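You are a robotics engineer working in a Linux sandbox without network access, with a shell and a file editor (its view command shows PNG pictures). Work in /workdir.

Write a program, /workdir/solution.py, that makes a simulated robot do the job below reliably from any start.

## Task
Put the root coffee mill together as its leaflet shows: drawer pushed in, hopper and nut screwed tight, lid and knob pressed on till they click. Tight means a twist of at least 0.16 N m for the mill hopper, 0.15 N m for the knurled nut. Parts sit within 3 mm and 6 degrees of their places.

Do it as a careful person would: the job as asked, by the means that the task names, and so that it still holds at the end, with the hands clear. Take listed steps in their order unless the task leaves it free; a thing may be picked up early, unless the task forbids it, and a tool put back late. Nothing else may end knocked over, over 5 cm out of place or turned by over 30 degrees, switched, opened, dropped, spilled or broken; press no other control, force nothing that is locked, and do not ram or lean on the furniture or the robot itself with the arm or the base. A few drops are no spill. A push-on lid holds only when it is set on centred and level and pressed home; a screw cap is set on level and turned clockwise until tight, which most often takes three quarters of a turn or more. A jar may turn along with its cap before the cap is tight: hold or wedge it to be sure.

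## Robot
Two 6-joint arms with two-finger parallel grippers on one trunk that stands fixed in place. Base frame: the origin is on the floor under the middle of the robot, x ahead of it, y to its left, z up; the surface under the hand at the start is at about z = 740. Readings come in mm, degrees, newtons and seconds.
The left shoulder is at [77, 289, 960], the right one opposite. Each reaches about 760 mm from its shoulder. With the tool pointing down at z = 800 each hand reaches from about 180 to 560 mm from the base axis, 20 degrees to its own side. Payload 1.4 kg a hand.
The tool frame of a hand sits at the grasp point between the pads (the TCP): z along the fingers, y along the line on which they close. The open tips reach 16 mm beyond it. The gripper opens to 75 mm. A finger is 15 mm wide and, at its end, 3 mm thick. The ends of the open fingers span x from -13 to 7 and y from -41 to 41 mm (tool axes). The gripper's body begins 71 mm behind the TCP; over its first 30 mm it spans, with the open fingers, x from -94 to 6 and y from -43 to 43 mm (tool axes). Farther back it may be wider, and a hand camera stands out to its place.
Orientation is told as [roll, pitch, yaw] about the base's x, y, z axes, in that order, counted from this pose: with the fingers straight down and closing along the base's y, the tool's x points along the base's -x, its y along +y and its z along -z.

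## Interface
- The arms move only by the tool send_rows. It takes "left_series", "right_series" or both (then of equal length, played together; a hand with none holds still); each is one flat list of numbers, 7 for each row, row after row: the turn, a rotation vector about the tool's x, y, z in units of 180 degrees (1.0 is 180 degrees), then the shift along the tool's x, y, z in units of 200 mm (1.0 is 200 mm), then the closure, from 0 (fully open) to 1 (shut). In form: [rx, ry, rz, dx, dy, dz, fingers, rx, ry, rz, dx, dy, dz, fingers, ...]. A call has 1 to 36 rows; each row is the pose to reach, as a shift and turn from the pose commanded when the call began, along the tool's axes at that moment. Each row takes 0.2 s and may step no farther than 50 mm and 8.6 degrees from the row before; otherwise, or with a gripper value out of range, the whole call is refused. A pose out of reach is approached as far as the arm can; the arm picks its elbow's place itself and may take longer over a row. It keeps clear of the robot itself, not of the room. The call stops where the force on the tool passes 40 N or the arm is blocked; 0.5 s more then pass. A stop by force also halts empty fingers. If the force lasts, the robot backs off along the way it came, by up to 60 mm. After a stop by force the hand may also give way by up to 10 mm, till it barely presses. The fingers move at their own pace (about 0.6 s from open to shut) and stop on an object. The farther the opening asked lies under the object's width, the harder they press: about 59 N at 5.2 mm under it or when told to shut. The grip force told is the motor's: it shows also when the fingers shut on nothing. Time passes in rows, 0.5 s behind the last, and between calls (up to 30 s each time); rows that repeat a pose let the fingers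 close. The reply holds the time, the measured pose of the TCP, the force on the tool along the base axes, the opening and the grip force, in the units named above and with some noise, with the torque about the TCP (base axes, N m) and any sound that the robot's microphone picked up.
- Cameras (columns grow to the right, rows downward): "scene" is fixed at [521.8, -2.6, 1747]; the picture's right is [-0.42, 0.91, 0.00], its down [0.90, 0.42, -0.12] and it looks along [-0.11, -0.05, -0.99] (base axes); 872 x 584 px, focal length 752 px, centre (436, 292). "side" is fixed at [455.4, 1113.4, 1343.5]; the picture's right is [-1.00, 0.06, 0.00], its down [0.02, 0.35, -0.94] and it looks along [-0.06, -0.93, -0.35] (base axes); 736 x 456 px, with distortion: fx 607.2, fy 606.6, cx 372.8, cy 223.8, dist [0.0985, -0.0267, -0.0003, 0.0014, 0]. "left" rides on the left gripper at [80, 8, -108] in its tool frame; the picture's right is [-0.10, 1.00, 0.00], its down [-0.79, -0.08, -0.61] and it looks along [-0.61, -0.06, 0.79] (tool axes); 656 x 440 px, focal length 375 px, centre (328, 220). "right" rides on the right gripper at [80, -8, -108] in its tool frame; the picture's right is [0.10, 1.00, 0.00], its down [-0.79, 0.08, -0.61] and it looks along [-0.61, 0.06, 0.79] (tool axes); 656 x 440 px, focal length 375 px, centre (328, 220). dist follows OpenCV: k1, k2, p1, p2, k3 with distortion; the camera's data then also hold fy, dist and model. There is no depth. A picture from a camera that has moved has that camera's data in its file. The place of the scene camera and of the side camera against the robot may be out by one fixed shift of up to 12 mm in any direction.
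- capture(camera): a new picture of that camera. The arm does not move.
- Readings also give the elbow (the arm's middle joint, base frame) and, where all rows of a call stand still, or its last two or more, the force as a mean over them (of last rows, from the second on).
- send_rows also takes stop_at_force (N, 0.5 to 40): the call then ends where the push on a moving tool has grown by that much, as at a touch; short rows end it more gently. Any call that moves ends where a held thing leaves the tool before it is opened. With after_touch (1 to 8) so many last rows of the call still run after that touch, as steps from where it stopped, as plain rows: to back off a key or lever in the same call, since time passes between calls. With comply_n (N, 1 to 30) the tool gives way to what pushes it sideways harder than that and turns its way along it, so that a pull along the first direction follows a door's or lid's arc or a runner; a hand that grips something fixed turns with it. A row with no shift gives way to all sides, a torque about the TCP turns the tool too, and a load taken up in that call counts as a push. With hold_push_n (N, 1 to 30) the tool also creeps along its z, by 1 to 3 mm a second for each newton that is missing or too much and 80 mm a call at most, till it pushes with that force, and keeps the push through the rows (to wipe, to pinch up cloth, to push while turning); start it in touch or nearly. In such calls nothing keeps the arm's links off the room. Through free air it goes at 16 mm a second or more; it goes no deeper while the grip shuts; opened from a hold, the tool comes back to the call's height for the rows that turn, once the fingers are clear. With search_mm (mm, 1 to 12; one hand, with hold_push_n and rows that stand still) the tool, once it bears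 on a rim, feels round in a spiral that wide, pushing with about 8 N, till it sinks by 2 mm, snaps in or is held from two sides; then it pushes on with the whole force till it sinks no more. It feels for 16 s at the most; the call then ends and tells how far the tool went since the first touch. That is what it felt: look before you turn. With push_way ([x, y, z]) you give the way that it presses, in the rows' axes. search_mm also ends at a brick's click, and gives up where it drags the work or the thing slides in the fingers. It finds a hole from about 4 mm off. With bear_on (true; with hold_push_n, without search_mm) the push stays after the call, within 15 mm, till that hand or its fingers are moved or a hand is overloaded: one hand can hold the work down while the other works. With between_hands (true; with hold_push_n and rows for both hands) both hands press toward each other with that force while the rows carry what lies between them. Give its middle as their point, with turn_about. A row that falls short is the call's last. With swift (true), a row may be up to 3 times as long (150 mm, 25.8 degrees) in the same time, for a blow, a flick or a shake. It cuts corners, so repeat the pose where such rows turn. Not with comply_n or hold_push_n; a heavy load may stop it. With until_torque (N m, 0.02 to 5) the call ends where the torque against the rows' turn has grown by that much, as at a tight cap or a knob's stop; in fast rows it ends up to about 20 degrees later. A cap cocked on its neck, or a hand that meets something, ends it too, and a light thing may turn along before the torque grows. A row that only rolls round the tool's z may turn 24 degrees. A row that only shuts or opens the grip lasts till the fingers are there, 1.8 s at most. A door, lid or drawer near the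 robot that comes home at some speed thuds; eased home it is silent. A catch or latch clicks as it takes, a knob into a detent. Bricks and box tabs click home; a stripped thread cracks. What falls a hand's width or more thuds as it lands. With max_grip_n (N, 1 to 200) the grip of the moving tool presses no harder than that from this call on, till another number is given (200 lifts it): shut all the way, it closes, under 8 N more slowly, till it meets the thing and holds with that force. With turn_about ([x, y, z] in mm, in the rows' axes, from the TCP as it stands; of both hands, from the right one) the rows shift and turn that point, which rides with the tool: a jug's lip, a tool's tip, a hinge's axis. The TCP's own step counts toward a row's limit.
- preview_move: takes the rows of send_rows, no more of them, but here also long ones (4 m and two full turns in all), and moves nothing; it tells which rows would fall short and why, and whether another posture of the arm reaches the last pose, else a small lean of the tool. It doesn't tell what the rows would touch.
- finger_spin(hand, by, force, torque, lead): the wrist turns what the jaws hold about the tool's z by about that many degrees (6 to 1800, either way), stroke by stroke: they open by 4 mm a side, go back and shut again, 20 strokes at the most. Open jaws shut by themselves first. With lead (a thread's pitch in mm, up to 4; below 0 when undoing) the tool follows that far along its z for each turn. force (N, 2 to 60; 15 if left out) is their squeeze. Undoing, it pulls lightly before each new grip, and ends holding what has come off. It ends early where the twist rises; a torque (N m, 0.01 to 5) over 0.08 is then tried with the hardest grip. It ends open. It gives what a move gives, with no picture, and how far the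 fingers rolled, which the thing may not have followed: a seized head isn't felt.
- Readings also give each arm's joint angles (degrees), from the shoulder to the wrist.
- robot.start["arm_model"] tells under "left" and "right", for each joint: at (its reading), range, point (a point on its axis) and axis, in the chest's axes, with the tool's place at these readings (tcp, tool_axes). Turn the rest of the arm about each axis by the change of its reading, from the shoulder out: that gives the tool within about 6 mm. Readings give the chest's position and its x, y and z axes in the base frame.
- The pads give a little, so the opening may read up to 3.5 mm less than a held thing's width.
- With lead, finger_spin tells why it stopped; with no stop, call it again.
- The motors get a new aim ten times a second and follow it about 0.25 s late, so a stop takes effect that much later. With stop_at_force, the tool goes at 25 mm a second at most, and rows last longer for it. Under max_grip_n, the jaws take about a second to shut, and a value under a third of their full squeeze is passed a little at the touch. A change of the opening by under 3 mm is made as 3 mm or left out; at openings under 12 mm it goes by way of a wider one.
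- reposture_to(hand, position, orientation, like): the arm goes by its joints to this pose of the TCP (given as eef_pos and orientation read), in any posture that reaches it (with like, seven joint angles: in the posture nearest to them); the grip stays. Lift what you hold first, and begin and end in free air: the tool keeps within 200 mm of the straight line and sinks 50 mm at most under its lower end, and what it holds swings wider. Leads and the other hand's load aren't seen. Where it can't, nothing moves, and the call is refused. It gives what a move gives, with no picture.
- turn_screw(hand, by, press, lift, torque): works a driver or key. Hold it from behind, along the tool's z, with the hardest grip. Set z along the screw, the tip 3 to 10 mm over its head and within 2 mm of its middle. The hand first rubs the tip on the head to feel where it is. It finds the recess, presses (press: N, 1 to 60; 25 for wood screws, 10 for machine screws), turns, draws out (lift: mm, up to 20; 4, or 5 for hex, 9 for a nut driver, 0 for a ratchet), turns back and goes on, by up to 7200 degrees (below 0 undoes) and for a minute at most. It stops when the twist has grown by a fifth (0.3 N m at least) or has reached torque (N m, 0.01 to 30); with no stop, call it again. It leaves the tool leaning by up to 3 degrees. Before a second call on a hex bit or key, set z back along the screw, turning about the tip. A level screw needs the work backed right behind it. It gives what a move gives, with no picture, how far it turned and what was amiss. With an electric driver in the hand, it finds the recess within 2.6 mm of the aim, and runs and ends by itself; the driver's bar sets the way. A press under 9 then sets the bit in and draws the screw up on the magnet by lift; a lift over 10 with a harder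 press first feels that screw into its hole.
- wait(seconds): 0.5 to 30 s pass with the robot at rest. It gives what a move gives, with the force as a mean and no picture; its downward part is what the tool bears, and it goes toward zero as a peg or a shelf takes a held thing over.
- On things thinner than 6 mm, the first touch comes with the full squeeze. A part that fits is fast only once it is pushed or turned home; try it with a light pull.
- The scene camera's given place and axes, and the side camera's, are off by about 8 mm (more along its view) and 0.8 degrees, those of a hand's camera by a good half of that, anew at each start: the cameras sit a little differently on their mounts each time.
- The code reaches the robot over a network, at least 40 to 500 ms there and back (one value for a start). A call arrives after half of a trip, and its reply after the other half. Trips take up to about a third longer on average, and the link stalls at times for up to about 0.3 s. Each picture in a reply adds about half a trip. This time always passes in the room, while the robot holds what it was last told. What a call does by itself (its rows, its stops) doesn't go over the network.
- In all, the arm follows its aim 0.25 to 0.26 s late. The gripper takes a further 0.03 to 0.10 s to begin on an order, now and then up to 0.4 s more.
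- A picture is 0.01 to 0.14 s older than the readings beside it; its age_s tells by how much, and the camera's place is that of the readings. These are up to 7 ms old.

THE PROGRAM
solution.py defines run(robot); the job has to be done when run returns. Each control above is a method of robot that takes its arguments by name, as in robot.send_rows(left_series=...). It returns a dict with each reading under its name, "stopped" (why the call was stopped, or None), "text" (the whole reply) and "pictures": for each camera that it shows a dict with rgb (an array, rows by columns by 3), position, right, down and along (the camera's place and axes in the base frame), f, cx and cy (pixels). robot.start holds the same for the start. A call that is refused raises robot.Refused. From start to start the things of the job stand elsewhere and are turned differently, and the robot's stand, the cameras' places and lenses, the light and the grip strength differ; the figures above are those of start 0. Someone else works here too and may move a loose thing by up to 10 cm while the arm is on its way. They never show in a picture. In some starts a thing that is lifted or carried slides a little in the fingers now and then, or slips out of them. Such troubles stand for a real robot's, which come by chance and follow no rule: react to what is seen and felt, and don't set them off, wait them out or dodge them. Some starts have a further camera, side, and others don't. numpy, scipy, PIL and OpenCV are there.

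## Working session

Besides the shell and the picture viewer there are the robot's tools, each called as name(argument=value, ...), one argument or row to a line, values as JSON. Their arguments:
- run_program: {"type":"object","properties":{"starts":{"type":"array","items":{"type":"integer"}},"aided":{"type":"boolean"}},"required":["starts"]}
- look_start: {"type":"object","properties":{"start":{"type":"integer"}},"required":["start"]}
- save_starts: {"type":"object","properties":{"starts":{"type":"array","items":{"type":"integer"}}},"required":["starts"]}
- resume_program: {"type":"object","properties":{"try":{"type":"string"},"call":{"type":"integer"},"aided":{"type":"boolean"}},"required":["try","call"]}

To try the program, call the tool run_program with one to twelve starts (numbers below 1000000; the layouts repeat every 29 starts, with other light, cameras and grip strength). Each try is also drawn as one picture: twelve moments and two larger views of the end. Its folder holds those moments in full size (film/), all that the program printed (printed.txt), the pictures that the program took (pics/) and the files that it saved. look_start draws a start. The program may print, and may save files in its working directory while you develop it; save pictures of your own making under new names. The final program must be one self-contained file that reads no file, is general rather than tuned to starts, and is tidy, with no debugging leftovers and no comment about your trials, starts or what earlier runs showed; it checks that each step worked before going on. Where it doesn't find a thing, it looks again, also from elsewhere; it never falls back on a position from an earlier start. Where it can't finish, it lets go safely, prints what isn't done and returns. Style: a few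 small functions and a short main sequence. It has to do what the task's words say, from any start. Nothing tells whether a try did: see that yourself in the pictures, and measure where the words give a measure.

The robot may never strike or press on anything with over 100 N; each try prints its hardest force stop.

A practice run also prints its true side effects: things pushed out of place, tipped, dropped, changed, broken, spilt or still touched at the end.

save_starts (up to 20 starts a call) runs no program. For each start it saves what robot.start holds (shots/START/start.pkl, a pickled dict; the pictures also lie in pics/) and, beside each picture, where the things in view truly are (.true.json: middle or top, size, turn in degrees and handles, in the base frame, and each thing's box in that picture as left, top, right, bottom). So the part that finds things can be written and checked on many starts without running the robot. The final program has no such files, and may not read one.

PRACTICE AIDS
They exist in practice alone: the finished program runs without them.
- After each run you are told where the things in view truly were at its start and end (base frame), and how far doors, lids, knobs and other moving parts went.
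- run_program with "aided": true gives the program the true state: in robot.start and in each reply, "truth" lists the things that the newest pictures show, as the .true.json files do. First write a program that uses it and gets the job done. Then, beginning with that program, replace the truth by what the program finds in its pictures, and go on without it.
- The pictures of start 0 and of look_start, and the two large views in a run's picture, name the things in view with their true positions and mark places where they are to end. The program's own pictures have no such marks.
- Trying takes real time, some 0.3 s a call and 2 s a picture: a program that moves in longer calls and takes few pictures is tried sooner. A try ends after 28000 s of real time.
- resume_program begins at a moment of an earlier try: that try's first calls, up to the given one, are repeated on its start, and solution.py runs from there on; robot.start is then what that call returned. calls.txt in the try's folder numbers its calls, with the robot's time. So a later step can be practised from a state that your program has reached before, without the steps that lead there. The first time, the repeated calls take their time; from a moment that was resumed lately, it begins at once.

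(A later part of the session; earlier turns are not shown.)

```bash
cd /workdir; ls; wc -l src/*.py; cat src/1_geometry.py src/2_shapes.py
```

```text
dev
pics
runs
shots
solution.py
src
start0
  123 src/1_geometry.py
  207 src/2_shapes.py
  236 src/3_vision.py
  190 src/4_arm.py
  109 src/5_bench.py
  281 src/6_plan.py
  226 src/7_hands.py
  317 src/8_job.py
 1689 total
"""Assembles the root coffee mill.

The scene camera finds the mill and its parts. The hand cameras fit edge models of them, which
also tells how far each arm truly is from its readings. Lengths are in mm, angles in degrees.
"""
from dataclasses import dataclass, replace
from operator import itemgetter

import cv2
import numpy as np
from numpy.linalg import inv, norm
from scipy.spatial.transform import Rotation

TABLE = 740.0
UP = np.array([0, 0, 1.0])
first = itemgetter(0)


class Trouble(Exception):
    """A step did not work."""


# ---------------------------------------------------------------- frames and kinematics

def shift(x=0.0, y=0.0, z=0.0):
    """4x4 translation; takes arrays too."""
    xyz = np.stack(np.broadcast_arrays(x, y, z), -1)
    pose = np.tile(np.eye(4), xyz.shape[:-1] + (1, 1))
    pose[..., :3, 3] = xyz
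    return pose


def spin(axis, angle):
    """4x4 rotation about 'x', 'y' or 'z'; takes an array of angles too."""
    i, j = {'x': (1, 2), 'y': (2, 0), 'z': (0, 1)}[axis]
    angle = np.radians(angle)
    pose = np.tile(np.eye(4), angle.shape + (1, 1))
    pose[..., i, i] = pose[..., j, j] = np.cos(angle)
    pose[..., j, i], pose[..., i, j] = np.sin(angle), -np.sin(angle)
    return pose


def from_vector(vector):
    """Pose from a shift and a rotation vector."""
    pose = shift(*vector[:3])
    pose[:3, :3] = Rotation.from_rotvec(vector[3:], degrees=True).as_matrix()
    return pose


def to_vector(pose):
    return np.concatenate([pose[..., :3, 3], Rotation.from_matrix(pose[..., :3, :3]).as_rotvec(degrees=True)], -1)


def difference(goal, pose):
    """Shift and turn from a pose to a goal, in base axes."""
    return np.concatenate([(goal - pose)[..., :3, 3], to_vector(goal @ inv(pose))[..., 3:]], -1)


def apply(pose, points):
    return np.asarray(points) @ np.swapaxes(pose[..., :3, :3], -1, -2) + pose[..., None, :3, 3]


def upright(x, y, z=TABLE, yaw=0.0):
    return shift(x, y, z) @ spin('z', yaw)


def bearing(vector):
    return np.degrees(np.arctan2(vector[..., 1], vector[..., 0]))


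def yaw_of(pose):
    return bearing(pose[..., :2, 0])


def tilt_of(pose):
    return np.degrees(np.arccos(np.clip(pose[..., 2, 2], -1, 1)))


def stands(pose):
    return tilt_of(pose) < 25


def wrap(angle, period=360):
    return (angle + period / 2) % period - period / 2


DOWN = spin('y', 180)
SHOULDER = {'left': np.array([60.0, 300.0, 960.0]), 'right': np.array([60.0, -300.0, 960.0])}
UPPER_ARM, FOREARM, STRAIGHT_ELBOW = 264.0, np.hypot(245, 60), 13.76
WRIST, WRIST_TO_TCP = 74.1, shift(44, 0, 166.2)
JOINT_LOW = np.array([-140, -80, 26, -87, -87, -117])    # with a straighter elbow, friction reads as a large force
JOINT_HIGH = np.array([140, 115, 170, 87, 87, 117])


def forward(side, q):
    """TCP pose at these six joint angles."""
    q = np.moveaxis(q, -1, 0)
    return (shift(*SHOULDER[side]) @ spin('z', q[0]) @ shift(20) @ spin('y', q[1]) @ shift(z=UPPER_ARM)
            @ spin('y', q[2] - 90) @ shift(245, 0, 60) @ spin('y', q[3] - 90) @ shift(z=-WRIST)
            @ spin('x', q[4]) @ spin('z', -q[5]) @ DOWN @ WRIST_TO_TCP)


def inverse(side, pose):
    """Joint angles for TCP poses; an elbow under STRAIGHT_ELBOW tells how far a pose is out of reach."""
    wrist = (pose @ inv(WRIST_TO_TCP))[..., :3, 3] - SHOULDER[side]
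    base = bearing(wrist)
    local = spin('z', -base) @ pose
    lean = np.arctan2(local[..., 0, 2], -local[..., 2, 2])
    out = norm(wrist[..., :2], axis=-1) - 20 - WRIST * np.sin(lean)
    up = wrist[..., 2] + WRIST * np.cos(lean)
    cosine = (out ** 2 + up ** 2 - UPPER_ARM ** 2 - FOREARM ** 2) / (2 * UPPER_ARM * FOREARM)
    bend = np.arccos(np.clip(cosine, -1, 1))
    shoulder = np.degrees(np.arctan2(out, up) - np.arctan2(FOREARM * np.sin(bend), UPPER_ARM + FOREARM * np.cos(bend)))
    elbow = np.degrees(bend) + STRAIGHT_ELBOW - 100 * np.maximum(cosine - 1, 0)
    hand = spin('y', np.degrees(lean)) @ local
    return np.stack([base, shoulder, elbow, 180 - shoulder - elbow - np.degrees(lean),
                     np.degrees(np.arcsin(np.clip(local[..., 1, 2], -1, 1))),
                     np.degrees(np.arctan2(hand[..., 0, 1], -hand[..., 0, 0]))], -1)


def room_to_limits(q):
    return np.minimum(q - JOINT_LOW, JOINT_HIGH - q).min(-1)


# ---------------------------------------------------------------- shapes of the things

@dataclass
class Box:
    colour: str
    x: tuple
    y: tuple
    z: tuple

    def corners(self):
        return np.array([(x, y, z) for x in self.x for y in self.y for z in self.z], float)

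    def hides(self, points, rays):
        low, high = np.array([self.x, self.y, self.z]).T
        a, b = (low + 0.12 - points) / rays, (high - 0.12 - points) / rays
        return np.maximum(np.minimum(a, b).max(1), 0) < np.minimum(np.maximum(a, b).min(1), 1)

    def holds(self, points):
        low, high = np.array([self.x, self.y, self.z]).T
        return ((points > low) & (points < high)).all(1)

    def distance(self, points):
        low, high = np.array([self.x, self.y, self.z]).T
        return signed_distance(np.maximum(low - points, points - high))

    def edges(self, eye):
        corners = self.corners()
        return [line(corners[i], corners[i | bit]) for bit in (1, 2, 4) for i in range(8) if not i & bit]


@dataclass
class Round:
    """A cylinder, tube or cone about z. rims names its sharp circles: b(ottom), t(op), h(ole), u(nderside's hole)."""
    colour: str
    z: tuple
    radius: tuple
    rims: str = ''
    hole: float = 0.0
    x: float = 0.0

    def corners(self):
        return np.vstack([circle(r, z, self.x, 24)[:, :3] for r, z in zip(self.radius, self.z)])

    def hides(self, points, rays):
        flat, along = points[:, :2] - (self.x, 0), rays[:, :2]
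        a, b = ((z - points[:, 2]) / rays[:, 2] for z in (self.z[0] + 0.12, self.z[1] - 0.12))
        enter, leave = np.maximum(np.minimum(a, b), 0), np.minimum(np.maximum(a, b), 1)
        nearest = np.clip(-(flat * along).sum(1) / (along ** 2).sum(1), enter, np.maximum(enter, leave))
        hit, widest = False, 0
        for t in (nearest, enter, leave):
            radius = norm(flat + along * t[:, None], axis=1)
            hit |= radius < np.interp(points[:, 2] + t * rays[:, 2], self.z, self.radius) - 0.2
            widest = np.maximum(widest, radius)
        return (enter < leave) & hit & (widest > self.hole + 0.12)

    def distance(self, points):
        x, y, z = points.T
        return signed_distance(np.c_[np.hypot(x - self.x, y) - max(self.radius),
                                     np.maximum(self.z[0] - z, z - self.z[1])])

    def edges(self, eye):
        (z0, z1), (r0, r1) = self.z, self.radius
        rims = {'b': (r0, z0), 't': (r1, z1), 'h': (self.hole, z1), 'u': (self.hole, z0)}
        found = [circle(*rims[rim], self.x) for rim in self.rims]
        cosine = (r0 + (r1 - r0) * (eye[2] - z0) / (z1 - z0)) / np.hypot(eye[0] - self.x, eye[1])
        for sign in (-1, 1) if abs(cosine) < 1 else ():
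            angle = np.arctan2(eye[1], eye[0] - self.x) + sign * np.arccos(cosine)
            ends = [(self.x + r * np.cos(angle), r * np.sin(angle), z) for r, z in zip(self.radius, self.z)]
            found.append(line(*ends))
        return found


@dataclass
class Placed:
    """A whole shape as one solid of a larger shape."""
    shape: list
    pose: np.ndarray

    def hides(self, points, rays):
        return hidden(points, (points + rays)[0], [(self.shape, self.pose)])

    def edges(self, eye):
        edges = outline(self.shape, apply(inv(self.pose), [eye])[0])
        return [np.c_[apply(self.pose, edges[:, :3]), edges[:, 3:] @ self.pose[:3, :3].T]]


def signed_distance(beyond):
    return norm(np.maximum(beyond, 0), axis=1) + np.minimum(beyond.max(1), 0)


def corners_of(shape):
    return np.vstack([solid.corners() for solid in shape])


def middle_of(shape):
    corners = corners_of(shape)
    return (corners.min(0) + corners.max(0)) / 2


def resting(shape, place, turns):
    """Poses of a shape that rests on the table with its middle over a place, turned like these poses."""
    poses = shift(*-turns[..., :3, 3].T) @ turns @ shift(*-middle_of(shape))
    return shift(*place[:2], TABLE - apply(poses, corners_of(shape))[..., 2].min(-1)) @ poses


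def line(a, b, step=1.5):
    """Points along a line, each with its direction."""
    a, b = np.array(a, float), np.array(b, float)
    count = max(2, int(norm(b - a) / step))
    points = a + np.outer((np.arange(count) + 0.5) / count, b - a)
    return np.c_[points, np.tile((b - a) / norm(b - a), (count, 1))]


def circle(radius, z, x=0.0, count=None):
    angle = np.linspace(0, 2 * np.pi, count or int(4.5 * radius + 8), endpoint=False)
    cos, sin = np.cos(angle), np.sin(angle)
    return np.c_[x + radius * cos, radius * sin, z + 0 * cos, -sin, cos, 0 * cos]


def lathe(colour, profile):
    """A smooth body from (z, radius) pairs."""
    return [Round(colour, (z0, z1), (r0, r1)) for (z0, r0), (z1, r1) in zip(profile, profile[1:])]


def hidden(points, eye, things):
    """Which points the (shape, pose) pairs hide from the eye."""
    result = np.zeros(len(points), bool)
    for shape, pose in things:
        local = apply(inv(pose), points)
        rays = apply(inv(pose), [eye]) - local + 1e-7
        for solid in shape:
            result |= solid.hides(local, rays)
    return result


def outline(shape, eye):
    """Edge points of a shape with their directions; seams between flush boxes are left out."""
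    boxes = [solid for solid in shape if isinstance(solid, Box)]
    found = [edge for solid in shape if not isinstance(solid, Box) for edge in solid.edges(eye)]
    if boxes:
        edges = np.vstack([edge for box in boxes for edge in box.edges(eye)])
        a, b = np.roll(edges[:, 3:], 1, 1) * 0.05, np.roll(edges[:, 3:], 2, 1) * 0.05
        filled = sum(np.any([box.holds(edges[:, :3] + step) for box in boxes], 0).astype(int)
                     for step in (a + b, a - b, b - a, -a - b))
        found.append(edges[filled % 2 == 1])
    return np.vstack(found)


BODY = [Box('wood', (-53.9, 53.9), (-53.9, 53.9), (0, 7.6)), Box('wood', (-44, 44), (-26, 26), (7.6, 11.2)),
        Box('wood', (-44, 44), (-44, -26), (7.6, 70.4)), Box('wood', (-44, 44), (26, 44), (7.6, 70.4)),
        Box('wood', (-44, -34), (-26, 26), (11.2, 45.2)), Box('wood', (-44, 44), (-26, 26), (45.2, 70.4)),
        Box('wood', (44, 44.2), (-25.3, 25.3), (52, 63.7)), Box('wood', (-50, 50), (-50, 50), (70.4, 80)),
        Round('steel', (80, 87.9), (23.05, 23.05), 'th', 19.2)]
LUGS = [Box('iron', (-11, 11), (-75, -53), (0, 2)), Box('iron', (-11, 11), (53, 75), (0, 2))]
BLOCK = [Box('wood', (-28, 28), (-28, 28), (0, 16.7))]
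LEAFLET, LEAFLET_LEAN = [Box('paper', (-150, 0), (-210, 210), (0, 320))], spin('y', -34)
SHELF = [Box('dark', (-80, 160), (-410, 410), (TABLE, 893))]
PIN = 65.5    # from the spindle to the crank's pin
SHAPES = {
    'drawer': [Box('wood', (-49, 25.2), (-25, -21.5), (0, 30)), Box('wood', (-49, 25.2), (21.5, 25), (0, 30)),
               Box('wood', (-49, -45.2), (-21.5, 21.5), (0, 30)), Box('wood', (-45.2, 25.2), (-21.5, 21.5), (0, 3.5)),
               Box('wood', (25.2, 31.7), (-29, 29), (0, 35.6)), Round('gold', (13, 23), (6.5, 6.5), x=42)],
    'spindle': [Round('steel', (0, 16.4), (4, 4), 'b'), Round('steel', (16.4, 34), (12.3, 7.3), 'bt'),
                Round('steel', (34, 89.3), (6, 6), 'bt'), Box('steel', (-3.6, 3.6), (-3.6, 3.6), (89.3, 95.4)),
                Round('steel', (96.2, 102.3), (2.9, 2.9), 'b'), Round('steel', (102.3, 103.5), (2.9, 2), 't')],
    'burr': [Round('iron', (0, 16), (18.9, 18.9), 'bthu', 14.9)],
    'hopper': [Round('red', (0, 20), (29, 29), 'bu', 23.3), Round('red', (20, 50), (29, 29), 'th', 26)],
    'lid': [Round('iron', (0, 4.7), (25.6, 25.6), 'bu', 6.3), Round('iron', (4.7, 8.7), (29, 29), 'bt', 6.3),
            Round('iron', (8.7, 17.7), (13, 13), 'bth', 6.3)],
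    'spacer': [Round('steel', (0, 9), (11.1, 11.1), 'bthu', 7.1)],
    'crank': [Box('iron', (-10, -3.85), (-10, 10), (0, 7.8)), Box('iron', (3.85, 10), (-10, 10), (0, 7.8)),
              Box('iron', (-3.85, 3.85), (-10, -3.85), (0, 7.8)), Box('iron', (-3.85, 3.85), (3.85, 10), (0, 7.8)),
              Box('iron', (10, 74), (-6.2, 6.2), (0.9, 6.9)), Round('steel', (6.9, 22), (3, 3), 'b', x=PIN),
              Round('steel', (22, 25.5), (3, 2), 't', x=PIN)],
    'nut': [Round('gold', (0, 10.8), (12.4, 12.4), 'btu', 3.3), Round('gold', (10.8, 13), (8.9, 7.8), 'b'),
            *lathe('gold', [(13, 7.8), (15.5, 5.6), (17, 1.5)])],
    'knob': [Round('red', (0, 6), (8.7, 10.4), 'bu', 3.3),
             *lathe('red', [(6, 10.4), (12, 12.2), (17, 12.5), (21, 12), (24, 11.4), (27, 9.2), (29.2, 3)])],
}

# One finger as the hand camera sees it, in tool axes, y counted from its pad.
FINGER = np.array([(-46, 2, -30), (-7.9, -0.3, 13.1), (4.6, 0.3, 16.2), (6, 2.6, 15.3), (5.9, 7.5, -11.8),
                   (6.2, 23.2, -50.3), (6.2, 24, -70), (6.2, 0, -70), (-60, 0, -45)])
RAIL = np.array([(x, y, z) for x in (7, -10) for y in (-70, 70) for z in (-56, -90)])
SHUT_HAND = [Box('dark', (-20, 7), (-7, 7), (-5, 16)), Box('dark', (-47, 7), (-16, 16), (-30, -5)),
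             Box('dark', (-94, 7), (-25, 25), (-55, -30)), Box('dark', (-94, 7), (-47, 47), (-260, -55)),
             Box('dark', (7, 108), (-25, 25), (-140, -95))]
MOUNT = {side: shift(79.85, 7.95 * sign, -108.2) @ spin('z', 90 + 5.6 * sign) @ spin('x', -37.72)
         for side, sign in (('left', 1), ('right', -1))}


def fingers(gap):
    return [(FINGER + (0, gap / 2, 0)) * (1, sign, 1) for sign in (-1, 1)]


def hand_points(gap, mount):
    """Points on the hand in tool axes, and the room that each needs."""
    levels = np.array([-15, -7, 2, 12, 22, 32, 42, 52])
    front, thick = np.interp(levels, (-15, 30, 52), (-9, -47, -92)), np.interp(levels, (-15, 12, 52), (3.5, 7.5, 24))
    finger = [(x, sign * (gap / 2 + y), -z) for z, far, outer in zip(levels, front, thick) for sign in (-1, 1)
              for x in np.linspace(6, far, int(3 - far / 14)) for y in (0, outer)]
    palm = [(x, y, -71) for x in np.linspace(-94, 6, 7) for y in np.linspace(-45, 45, 7)]
    wrist = [circle(radius, z, -44, 12)[:, :3] for radius, z in ((45, -100), (35, -140), (50, -190), (50, -240))]
    camera = apply(mount, Box('dark', (-11, 11), (-11, 11), (-24, -2)).corners())
    points = np.vstack([finger, palm, *wrist, camera, [(x, 0, -114) for x in range(0, 80, 15)]])
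    return points, np.where(np.arange(len(points)) < len(finger), 1.0, 4.0)
```

```bash
cd /workdir; cat src/3_vision.py
```

```text
# ---------------------------------------------------------------- pictures

# log red/blue, log green/blue and log brightness against the table's paint, and their spread
COLOURS = {'table': ((0, 0, -0.1), (0.07, 0.05, 0.4)), 'dark': ((0.1, 0.03, -1.2), (0.25, 0.15, 0.4)),
           'iron': ((0.24, 0.08, -0.4), (0.08, 0.05, 0.35)), 'steel': ((0.26, 0.1, 0.5), (0.13, 0.07, 0.35)),
           'wood': ((0.64, 0.29, -0.2), (0.16, 0.09, 0.5)), 'red': ((0.95, 0.1, -0.5), (0.3, 0.09, 0.6)),
           'gold': ((1.15, 0.76, -0.1), (0.35, 0.22, 0.6))}


class View:
    """A picture with its camera's pose; blind marks the pixels that the hand itself covers."""

    def __init__(self, picture, pose=None):
        self.rgb = np.asarray(picture['rgb'], np.float32)
        self.focal, self.centre = picture['f'], np.array([picture['cx'], picture['cy']]) - 0.5
        self.pose = pose
        if pose is None:
            self.pose = shift(*picture['position'])
            self.pose[:3, :3] = np.array([picture['right'], picture['down'], picture['along']]).T
        self.blind = np.zeros(self.rgb.shape[:2], np.uint8)
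        self._slopes, self._colours = {}, None

    def pixels(self, points):
        local = apply(inv(self.pose), points)
        return local[..., :2] / np.maximum(local[..., 2:], 10) * self.focal + self.centre

    def on_level(self, pixels, z):
        rays = np.c_[(pixels - self.centre) / self.focal, np.ones(len(pixels))] @ self.pose[:3, :3].T
        return self.pose[:3, 3] + rays * (z - self.pose[2, 3]) / rays[:, 2:]

    def sample(self, image, pixels, outside=0):
        maps = pixels.astype(np.float32).reshape(len(pixels), -1, 2)
        return cv2.remap(image, maps, None, cv2.INTER_LINEAR, borderValue=outside)

    def sees(self, points):
        return self.sample(self.blind, self.pixels(points), outside=1)[:, 0] == 0

    def contrast(self, pixels, normals, blur=0.7):
        """Slope of the colours across an edge: all of it, and its excess over the slope along the edge."""
        if blur not in self._slopes:
            smooth = cv2.GaussianBlur(np.sqrt(self.rgb + 8), (0, 0), blur)
            self._slopes[blur] = [cv2.Scharr(smooth, -1, i, 1 - i) * blur / 22 for i in (1, 0)]
        gx, gy = (self.sample(slope, pixels) for slope in self._slopes[blur])
        nx, ny = normals.T.astype(np.float32)[:, :, None, None]
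        across, along = norm(gx * nx + gy * ny, axis=2), norm(gx * ny - gy * nx, axis=2)
        return across, np.maximum(across - along, 0)

    def colours(self):
        """For each colour, how likely each pixel shows it."""
        if self._colours is None:
            log = np.log(cv2.GaussianBlur(self.rgb, (0, 0), 0.8) + 6)
            tone = np.dstack([log[..., 0] - log[..., 2], log[..., 1] - log[..., 2], log.mean(2)])
            lit = tone[tone[..., 2] > np.percentile(tone[..., 2], 20)][::7]
            paint = np.percentile(lit, 6, axis=0)
            for _ in range(4):
                paint = np.median(lit[abs(lit[:, 0] - paint[0]) < 0.07], axis=0)
            odds = {name: np.exp(-0.5 * (((tone - paint - mean) / spread) ** 2).sum(2)).astype(np.float32)
                    for name, (mean, spread) in COLOURS.items()}
            total = sum(odds.values()) + 0.005
            self._colours = {name: odd / total for name, odd in odds.items()}
        return self._colours


class HandView(View):
    """A picture of a hand camera. What lies between the pads is hidden only by the fronts of the fingers."""

    def __init__(self, picture, mount, gap):
        super().__init__(picture, mount)
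        self.mount, self.gap, self.fronts = mount, gap, self.blind.copy()
        for points in [*fingers(gap), RAIL]:
            fill(self.blind, self.pixels(points), 1)
            fill(self.fronts, self.pixels(points[points[:, 0] > 0]), 1)
        self.blind, self.fronts = (cv2.dilate(mask, np.ones((size, size), np.uint8))
                                   for mask, size in ((self.blind, 7), (self.fronts, 5)))

    def sees(self, points):
        between = abs(apply(self.mount @ inv(self.pose), points)[:, 1]) < self.gap / 2
        return super().sees(points) | between & (self.sample(self.fronts, self.pixels(points), outside=1)[:, 0] == 0)


def fill(image, pixels, value):
    hull = cv2.convexHull(np.round(np.clip(pixels, -2000, 3000) * 16).astype(np.int32))
    cv2.fillConvexPoly(image, hull, value, shift=4)


def paint(view, shape, pose, image, corner=(0, 0)):
    """Draws a shape into an image as numbers of colours, counted from 1."""
    names = list(COLOURS)
    for solid in shape:
        fill(image, view.pixels(apply(pose, solid.corners())) - corner, 1 + names.index(solid.colour))
        if 'h' in getattr(solid, 'rims', '') and solid.colour != 'red' and stands(pose):
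            hole = circle(solid.hole * 0.85, solid.z[1])[:, :3]
            fill(image, view.pixels(apply(pose, hole)) - corner, 1 + names.index('dark'))


def likeness(view, shape, pose, slack):
    """How well the colours of a shape on the table match near this pose: (score, better pose)."""
    scale = view.focal / norm(pose[:3, 3] - view.pose[:3, 3])
    pixels = view.pixels(apply(pose, corners_of(shape)))
    rim, slack = int(7 * scale) + 1, int(slack * scale) + 1
    low, high = np.floor(pixels.min(0)).astype(int) - rim, np.ceil(pixels.max(0)).astype(int) + rim
    if (high - low).max() > 700:
        return 0.0, pose
    drawn = np.zeros((high - low)[::-1], np.uint8)
    paint(view, shape, pose, drawn, low)
    around = cv2.distanceTransform((drawn == 0).astype(np.uint8), cv2.DIST_L2, 3)
    window = np.dstack(np.meshgrid(*(np.arange(a - slack, b + slack) for a, b in zip(low, high))))
    known = 1 - view.sample(view.blind, window, outside=1).astype(np.float32)
    colours = view.colours()

    def share(image, region):
        image = known * view.sample(image, window) + 0.4 * (1 - known)
        return cv2.matchTemplate(image, region.astype(np.float32), cv2.TM_CCORR) / region.sum()

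    regions = {name: drawn == 1 + i for i, name in enumerate(COLOURS) if (drawn == 1 + i).any()}
    weights = {name: np.sqrt(region.sum()) for name, region in regions.items()}
    images = {**colours, 'dark': colours['dark'] + 0.6 * (colours['table'] + colours['iron']),
              'iron': colours['iron'] + 0.5 * colours['dark']}
    inside = sum(weights[name] * share(images[name], region) for name, region in regions.items())
    main = max(weights, key=weights.get)
    outside = share(colours['table'] + 0.5 * (1 - colours['table'] - colours[main]), (around > 1) & (around < rim))
    _, score, _, best = cv2.minMaxLoc(inside / sum(weights.values()) * outside)
    middle = apply(pose, [middle_of(shape)])
    moved = view.on_level(view.pixels(middle) + best - slack, middle[0, 2]) - middle
    return score, shift(*moved[0]) @ pose


def search(view, shape, near, radius, turns, claimed=0):
    """Scores and poses of a shape on the table by its colours, best first; turns are the ways in which it may lie."""
    narrow, wide, height = np.ptp(apply(turns[0], corners_of(shape)), axis=0)
    narrow, wide = sorted((narrow, wide))
    steps = np.arange(-radius, radius + 1, 2.0)
    grid = np.dstack([*np.meshgrid(near[0] + steps, near[1] + steps), np.full((len(steps),) * 2, TABLE + height / 2)])
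    colours, pixels = view.colours(), view.pixels(grid)
    wanted = view.sample(colours[shape[0].colour] * ((view.blind | claimed) == 0), pixels)
    table = view.sample(colours['table'], pixels)
    response = cv2.GaussianBlur(wanted, (0, 0), narrow / 7) * cv2.GaussianBlur(table, (0, 0), wide / 3)
    peaks = (response == cv2.dilate(response, np.ones((11, 11)))) & (response > 0.02)

    def likeliest(place, options, slack):
        return max((likeness(view, shape, pose, slack) for pose in resting(shape, place, options)), key=first)

    found = [likeliest(place, turns, wide / 3 + 4) for place in grid[peaks][np.argsort(-response[peaks])[:14]]]
    found = sorted(found, key=first, reverse=True)[:4]
    for yaws in [(-7, 0, 7), (-3, 0, 3)] if len(turns) > 1 else [(0,)] * 2:
        found = [likeliest(apply(pose, [middle_of(shape)])[0], spin('z', yaws) @ pose, 6) for _, pose in found]
    return sorted(found, key=first, reverse=True)


@dataclass
class Fit:
    pose: np.ndarray
    certainty: np.ndarray    # information matrix of a small move in the thing's own axes
    support: float           # share of its visible edge points that the picture confirms
    count: int               # number of visible edge points


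def edges_in_view(view, shape, pose, others):
    eye = view.pose[:3, 3]
    edges = shape if isinstance(shape, np.ndarray) else outline(shape, apply(inv(pose), [eye])[0])
    points = apply(pose, edges[:, :3])
    solids = [] if isinstance(shape, np.ndarray) else [(shape, pose)]
    return edges[view.sees(points) & ~hidden(points, eye, solids + list(others))]


def project_edges(view, edges, pose):
    """Pixels and normals of edge points, and how the pixels follow a small move of the thing."""
    pixels = view.pixels(apply(pose, edges[:, :3]))
    along = view.pixels(apply(pose, edges[:, :3] + 0.1 * edges[:, 3:])) - pixels
    normals = along[:, ::-1] * (1, -1) / (norm(along, axis=1, keepdims=True) + 1e-9)
    moved = [view.pixels(apply(pose @ from_vector(0.01 * step), edges[:, :3])) for step in np.eye(6)]
    return pixels, normals, np.stack([(m - pixels) / 0.01 for m in moved], -1)


def nearest_edges(view, pixels, normals, width):
    """Distance to the likeliest edge along each normal, and its weight."""
    offsets = np.arange(-width - 1, width + 1.1, 0.5)
    slope, strength = view.contrast(pixels[:, None] + normals[:, None] * offsets[:, None], normals)
    peak = (slope[:, 1:-1] >= slope[:, :-2]) & (slope[:, 1:-1] > slope[:, 2:])
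    strength = strength[:, 1:-1] * peak
    best = (strength / (strength + 0.25) * np.exp(-0.5 * (offsets[1:-1] / (0.6 * width)) ** 2)).argmax(1)
    rows = np.arange(len(best))
    left, top, right = (slope[rows, best + i] for i in range(3))
    distance = offsets[best + 1] + 0.25 * np.clip((right - left) / np.maximum(2 * top - left - right, 1e-6), -1, 1)
    strength = strength[rows, best] ** 2
    return distance, strength / (strength + 0.015) / (1 + (distance / max(0.6, width / 4)) ** 2) ** 1.5


def confirmed(view, shape, pose, others):
    """How much more of a shape's outline lies on edges of the picture than by chance."""
    edges = edges_in_view(view, shape, pose, others)
    if len(edges) < 12:
        return 0.0
    pixels, normals, _ = project_edges(view, edges, pose)
    return (nearest_edges(view, pixels, normals, 4)[1] - 0.15).sum()


def rough_fit(view, edges, pose, doubt):
    """Random search within the doubt for the move that lays most edge points on edges."""
    random = np.random.default_rng(0)
    pixels, normals, follow = project_edges(view, edges[::len(edges) // 160 + 1], pose)
    mean, cover = np.zeros(6), doubt
    for blur in (3, 3, 1.5, 1.5, 1.5, 0.7):
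        moves = np.vstack([mean, random.multivariate_normal(mean, cover, 1200)])
        strength = view.contrast(pixels[:, None] + np.einsum('nik,mk->nmi', follow, moves), normals, blur)[1]
        score = (strength / (strength + 0.2)).mean(0) - 0.003 * (moves @ inv(doubt) * moves).sum(1)
        best = moves[np.argsort(-score)[:30]]
        mean, cover = best[:5].mean(0), np.cov(best.T) + 0.1 * cover
    return pose @ from_vector(best[0])


def spread(*sigmas):
    return np.diag(np.square(sigmas, dtype=float))


def fit(view, shape, guess, doubt, others=()):
    """Lays a shape's edges on the picture; doubt is the covariance of the guess in its own axes."""
    best = Fit(guess, np.zeros((6, 6)), 0.0, 0)
    prior = inv(doubt)
    edges = edges_in_view(view, shape, guess, others)
    for pose in (guess, rough_fit(view, edges, guess, doubt)) if len(edges) > 12 else ():
        for step, width in enumerate((5, 4, 4, 3, 3, 2, 2, 2, 2)):
            if step % 3 == 0:
                edges = edges_in_view(view, shape, pose, others)
            if len(edges) <= 12:
                break
            pixels, normals, follow = project_edges(view, edges, pose)
            distance, weight = nearest_edges(view, pixels, normals, width)
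            rows = np.einsum('ni,nik->nk', normals, follow)
            certainty = rows.T @ (rows * weight[:, None])
            pull = rows.T @ (weight * distance) + prior @ to_vector(inv(pose) @ guess)
            pose = pose @ from_vector(np.linalg.solve(certainty + prior, pull))
        else:
            best = max(best, Fit(pose, certainty, weight.mean(), len(edges)), key=lambda f: f.support)
    return best
```

```bash
cd /workdir; cat src/4_arm.py src/5_bench.py
```

```text
# ---------------------------------------------------------------- the arms

ROW_LIMIT = np.array([45.0, 8.0])
STIFFNESS = np.array([80, 80, 80, 10, 10, 10.0])    # N m per radian
# How far the arm may be from its readings: six joint offsets and the shift of its base.
ERROR_SPREAD = np.array([2, 2, 2, 2, 2, 2, 15, 15, 3.0])


def jacobian(function, x):
    """How a pose follows the entries of x, in base axes."""
    return difference(function(x + 1e-3 * np.eye(len(x))), function(x)).T / 1e-3


def step_sizes(poses):
    """Length and turn of each step of a path."""
    steps = to_vector(inv(poses[:-1]) @ poses[1:])
    return np.c_[norm(steps[:, :3], axis=1), norm(steps[:, 3:], axis=1)]


def resample(path, marks, places):
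    return np.stack([np.interp(places, marks, joint) for joint in path.T], -1)


class Arm:
    """An arm with its readings, the estimate of its errors, and moves that make up for its friction."""

    def __init__(self, robot, side):
        self.robot, self.side = robot, side
        self.errors, self.doubt = np.zeros(len(ERROR_SPREAD)), np.diag(ERROR_SPREAD ** 2)
        self.closure, self.mount = 0.0, MOUNT[side]
        self.read(robot.start)
        self.seen_at = self.command = self.q
        self.droop, self.droop_doubt, self.cut_short = np.zeros(6), 0.1, None

    def read(self, reply):
        side = self.side
        sign = 1 if side == 'right' else -1
        q = np.delete(reply[side + '_joint angles'], 2) * (sign, 1, 1, 1, -sign, sign) + (0, 0, 0, 0, 90 * sign, 0)
        follow = jacobian(lambda angles: forward(side, angles), q)[:3]
        missing = reply[side + '_eef_pos'] - forward(side, q)[:3, 3]
        self.q = q + follow.T @ np.linalg.solve(follow @ follow.T + np.eye(3), missing)
        self.gap, self.twist, self.reply = reply[side + '_finger_gap'], reply[side + '_ft_torque'][2], reply

    def pose_at(self, q, errors=None):
        """True TCP pose at these joint readings."""
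        errors = self.errors if errors is None else errors
        return shift(*errors[..., 6:9].T) @ forward(self.side, q + errors[..., :6])

    def joints_for(self, poses):
        return inverse(self.side, shift(*-self.errors[6:9]) @ poses) - self.errors[:6]

    @property
    def pose(self):
        return self.pose_at(self.q)

    def play(self, aims, **options):
        """Commands joint angles, one row each unless they lie too far apart. Tells why if the call is cut short."""
        aims = np.vstack([self.command, aims])
        marks = np.r_[0, np.cumsum(np.ceil((step_sizes(forward(self.side, aims)) / ROW_LIMIT).max(1) + 1e-6))]
        poses = forward(self.side, resample(aims, marks, np.arange(marks[-1] + 1)))
        self.command = aims[-1]
        for first in range(0, len(poses) - 1, 36):
            moves = to_vector(inv(poses[first]) @ poses[first + 1:first + 37])
            rows = np.c_[moves[:, 3:] / 180, moves[:, :3] / 200, np.full(len(moves), self.closure)]
            self.read(self.robot.send_rows(**{self.side + '_series': rows.ravel().tolist()}, **options))
            if self.reply['stopped'] or 'out of reach' in self.reply['text']:
                self.command, self.cut_short = self.q + self.droop, self.reply['stopped'] or 'out of reach'
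                return self.cut_short
        return None

    def tremor(self, rows):
        """A fading to and fro of the command, about as wide as the joints' friction, which keeps them from sticking."""
        reach = norm(self.pose[:2, 3] - SHOULDER[self.side][:2])
        fading = np.interp(np.arange(rows), (rows - 13, rows - 2, rows - 1), (1.3, 0.9, 0))
        signs = (-1.0) ** (np.arange(rows)[::-1] + 1 >> 1)
        return np.outer(fading * signs, (0.35, 0.5 + 0.0021 * reach, -0.95, 0.85, 0.75, 0.55))

    def follow(self, path, speed=30.0, free=True):
        """Follows joint angles at so many mm a row. A move that ends free shows how far the arm droops."""
        if self.cut_short and not self.play(self.command + self.tremor(10)):
            self.command, self.cut_short = self.q + self.droop, None
        start = self.command - self.droop
        path = np.vstack([start, path])
        path = resample(path, np.arange(len(path)), np.linspace(0, len(path) - 1, 4 * len(path) - 3))
        marks = np.r_[0, np.cumsum((step_sizes(forward(self.side, path)) / (speed, speed / 4.5)).max(1) + 1e-6)]
        count = int(marks[-1]) + 2
        pace = np.r_[np.minimum(np.minimum(np.arange(count), np.arange(count)[::-1]) + 1, 3), np.zeros(12)]
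        aims = resample(path, marks, marks[-1] * np.cumsum(pace) / pace.sum()) + self.droop
        rows = len(aims) if speed < 15 else 13
        aims[-rows:] += self.tremor(rows)
        if self.play(aims):
            raise Trouble(f'the {self.side} arm did not arrive: {self.cut_short}')
        self.droop_doubt += 0.06 ** 2 + (0.02 * abs(path[-1] - start).max()) ** 2
        if free:
            self.droop_doubt += max(np.mean((path[-1] - self.q) ** 2) - 0.3 ** 2, 0)
            share = self.droop_doubt / (self.droop_doubt + 0.13 ** 2)
            self.droop = self.droop + share * (path[-1] - self.q)
            self.droop_doubt *= 1 - share

    def move(self, goal, point=np.eye(4), speed=8.0, free=True):
        """Moves a frame on the tool straight to a goal."""
        start = self.pose @ point
        way = to_vector(inv(start) @ goal)
        poses = np.array([start @ from_vector(way * share) for share in np.linspace(0.2, 1, 5)])
        path = self.joints_for(poses @ inv(point))
        if room_to_limits(path[-1]) < -3:
            raise Trouble(f'a pose is out of reach of the {self.side} arm')
        self.follow(path, speed, free)

    def raised(self, pose, heights, elbow=38):
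        """Joint angles with a pose lifted by these heights, drawn in where the elbow would get too straight."""
        outward = pose[:2, 3] - SHOULDER[self.side][:2]
        pull = -np.outer(outward / norm(outward), np.arange(0, 300, 2))
        q = self.joints_for(shift(*pull, np.array(heights)[:, None]) @ pose)
        elbow = np.clip(self.joints_for(pose)[2] - 0.1, JOINT_LOW[2], elbow)
        return np.clip(q[np.arange(len(q)), (q[..., 2] >= elbow).argmax(1)], JOINT_LOW, JOINT_HIGH)

    def lift(self, height):
        self.follow(self.raised(self.pose, np.linspace(0, height, 6)[1:], JOINT_LOW[2]), speed=8)

    def is_at(self, goal, point, within):
        """Whether a frame on the tool is at a goal: sideways, in height and in angle."""
        error = difference(goal, self.pose @ point)
        return norm(error[:2]) < within[0] and abs(error[2]) < within[1] and norm(error[3:]) < within[2]

    def settle(self, goal, within, point=np.eye(4), tries=3):
        droop = self.droop
        for count in range(tries):
            if not self.is_at(goal, point, within):
                self.move(goal, point)
            if count and not self.is_at(goal, point, (5, 7, 5)):
                self.droop = droop
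                raise Trouble(f'the {self.side} hand is held up')

    def preload(self, force, point=np.eye(4)):
        """How far the command must lie beyond the joints for a frame on the tool to push with a force."""
        levers = jacobian(lambda q: self.pose_at(q) @ point, self.q)[:3] * np.degrees(1e-3)
        return np.degrees(force @ levers / STIFFNESS)

    def relax(self):
        """Takes the strain out of a hand that is in touch."""
        self.play(np.linspace(self.command, self.q + self.droop, 4)[1:])

    def set_gap(self, gap, **options):
        self.closure = float(np.clip(1 - gap / 75, 0, 1))
        self.play([self.command] * 2, **options)

    def look(self):
        """A picture of the hand camera, placed by the present estimate."""
        view = HandView(self.robot.capture(camera=self.side)['pictures'][self.side], self.mount, self.gap)
        view.pose = self.pose @ self.mount
        return view

    def calibrate_camera(self):
        """Finds how the camera sits on the hand from the outline of the fingers."""
        view = View(self.robot.capture(camera=self.side)['pictures'][self.side], MOUNT[self.side])
        edges = np.vstack([line(a, b) for finger in fingers(self.gap) for a, b in zip(finger[:5], finger[1:6])])
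        found = fit(view, edges, np.eye(4), spread(4.5, 3, 5.5, 0.25, 0.25, 0.25))
        self.mount = inv(found.pose) @ MOUNT[self.side]
        return found.support

    def appearance(self, pose):
        """How a thing at this pose seems to move with each of the arm's errors."""
        moved = self.pose @ inv(self.pose_at(self.q, self.errors + 1e-3 * np.eye(len(self.errors)))) @ pose
        return to_vector(inv(pose) @ moved).T / 1e-3

    def observe(self, view, shape, pose, freedom, others=(), guess=None, least=0.3):
        """Fits a thing that is at this pose but for its freedom, and corrects the errors, the view and that pose.

        Returns None if the picture does not confirm the thing.
        """
        travelled, self.seen_at = min(abs(self.q - self.seen_at).max(), 60), self.q
        self.doubt[:6, :6] += np.eye(6) * (0.07 ** 2 + (0.01 * travelled) ** 2)
        follow = self.appearance(pose)
        doubt = follow @ self.doubt @ follow.T + freedom
        found = fit(view, shape, pose if guess is None else guess, doubt, others)
        if found.support < least:
            return None
        in_tool, start, offset = inv(self.pose) @ found.pose, self.errors, np.zeros(6)
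        noise = inv(found.certainty / 3 + 1e-4 * np.eye(6))
        for _ in range(3):
            follow, now = self.appearance(pose), pose @ from_vector(offset)
            gain = inv(follow @ self.doubt @ follow.T + freedom + noise)
            miss = to_vector(inv(now) @ self.pose @ in_tool) + follow @ (self.errors - start) + offset
            self.errors, offset = start + self.doubt @ follow.T @ gain @ miss, freedom @ gain @ miss
        self.doubt -= self.doubt @ follow.T @ gain @ follow @ self.doubt
        view.pose = self.pose @ self.mount
        return pose @ from_vector(offset)


# ---------------------------------------------------------------- what is where

PERIOD = {'drawer': 360, 'spindle': 90, 'crank': 360}
MILL_FROM_ABOVE = BODY[:1] + LUGS + BODY[1:]
SPINDLE_IN_BLOCK = BLOCK + [Round('steel', (30, 105), (5, 4))]
SURE = 0.45


def find_leaflet(view, mill):
    """The big bright sheet that leans back behind the mill."""
    light = cv2.GaussianBlur(np.log(view.rgb.mean(2) + 6), (0, 0), 1)
    bright = (light > np.median(light[view.colours()['table'] > 0.8]) + 0.35).astype(np.float32)
    bright = cv2.GaussianBlur(bright, (0, 0), 3) - 0.4
    sheet = np.array([(0, y, z) for y in range(-200, 201, 25) for z in range(10, 320, 30)])
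    border = np.array([(0, y, -14) for y in range(-200, 201, 10)]
                      + [(0, y, z) for y in (-224, 224) for z in range(10, 320, 15)])
    best = mill @ shift(-200)
    for step, count in ((20, 12), (5, 3)):
        offsets = step * np.arange(-count, count + 1)
        x, y, yaw = (grid.ravel() for grid in np.meshgrid(offsets, offsets, step * np.arange(-4, 5) / 4))
        poses = best @ shift(x, y) @ spin('z', yaw)
        inside, outside = (view.sample(bright, view.pixels(apply(poses @ LEAFLET_LEAN, points))).mean(1)
                           for points in (sheet, border))
        best = poses[np.argmax(inside - 0.5 * outside)]
    return best @ LEAFLET_LEAN


class Bench:
    """Poses of the mill, of its parts and of what stands around them."""

    def __init__(self, view):
        score, mill = search(view, MILL_FROM_ABOVE, (480, 0), 560, 180)[0]
        if score < 0.3:
            raise Trouble('the mill was not found')
        self.mill = mill if mill[:2, 0] @ mill[:2, 3] < 0 else mill @ spin('z', 180)
        self.leaflet = find_leaflet(view, self.mill)
        self.loose, self.fitted, self.block, self.guard, self.overview = {}, {}, None, None, view

    def things(self, without=()):
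        """(shape, pose) of everything that is known, by name."""
        things = {name: (SHAPES[name], pose) for name, pose in {**self.loose, **self.fitted}.items()}
        things.update(mill=(BODY + LUGS, self.mill), leaflet=(LEAFLET, self.leaflet), shelf=(SHELF, np.eye(4)))
        if self.block is not None:
            things['block'] = BLOCK, self.block
        if self.guard is not None:
            things['guard'] = SHUT_HAND, self.guard.pose
        return {name: thing for name, thing in things.items() if name not in without}

    def assembly(self, names):
        """The mill with these fitted parts as one shape."""
        return BODY + [Placed(SHAPES[name], inv(self.mill) @ self.fitted[name]) for name in names]

    def about_axis(self, angle):
        """A turn about the spindle."""
        return self.mill @ spin('z', angle) @ inv(self.mill)

    def distances(self, points, without=()):
        """How far points are from each thing, up to 30 mm."""
        flat, result = points.reshape(-1, 3), {}
        for name, (shape, pose) in self.things(without).items():
            corners = apply(pose, corners_of(shape))
            near = np.flatnonzero(flat[:, 2] < corners[:, 2].max() + 30)
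            near = near[((flat[near] > corners.min(0) - 30) & (flat[near] < corners.max(0) + 30)).all(1)]
            local, distance = apply(inv(pose), flat[near]), np.full(len(flat), 30.0)
            distance[near] = np.min([distance[near]] + [solid.distance(local) for solid in shape], 0)
            result[name] = distance.reshape(points.shape[:-1])
        return result

    def room(self, poses, hand, without=()):
        """Spare room between the hand at these TCP poses and each thing."""
        points, needed = hand
        points = apply(poses, points)
        distances = {**self.distances(points, without), 'table': np.where(needed > 1, points[..., 2] - TABLE, 30)}
        return {name: (distance - needed).min(-1) for name, distance in distances.items()}

    def bare_spots(self):
        """Places on the table around the mill, each with the radius that is bare there."""
        steps = np.arange(-400, 401, 4.0)
        grid = np.dstack([*np.meshgrid(self.mill[0, 3] + steps, self.mill[1, 3] + steps), np.full((201, 201), TABLE)])
        table = self.overview.sample(self.overview.colours()['table'], self.overview.pixels(grid))
        bare = cv2.morphologyEx((table > 0.4).astype(np.uint8), cv2.MORPH_CLOSE, np.ones((3, 3)))
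        radius = 4 * cv2.distanceTransform(np.pad(bare, 1), cv2.DIST_L2, 3)[1:-1, 1:-1]
        return grid[::6, ::6].reshape(-1, 3), radius[::6, ::6].ravel()

    def survey(self, view, names):
        """Looks for these loose parts; the likeliest finds claim their pixels first."""
        claimed = np.zeros_like(view.blind)
        for name, (shape, pose) in self.things([*names, 'shelf', 'leaflet']).items():
            if name != 'block' or 'spindle' not in names:
                paint(view, shape, pose, claimed)
        shapes = {name: SPINDLE_IN_BLOCK if name == 'spindle' else SHAPES[name] for name in names}
        finds = [(score, name, pose) for name, shape in shapes.items()
                 for score, pose in search(view, shape, self.mill[:2, 3], 440, PERIOD.get(name, 0), claimed)]
        found = {}
        for score, name, pose in sorted(finds, key=lambda find: -find[0]):
            drawn = np.zeros_like(claimed)
            paint(view, shapes[name], pose, drawn)
            if score > SURE and name not in found and (claimed[drawn > 0] > 0).mean() < 0.4:
                found[name] = score
                claimed |= drawn
                self.put(name, pose)
        return found

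    def put(self, name, pose):
        self.loose[name] = pose
        if name == 'spindle':
            self.block, self.loose[name] = pose, pose @ shift(z=2)
```

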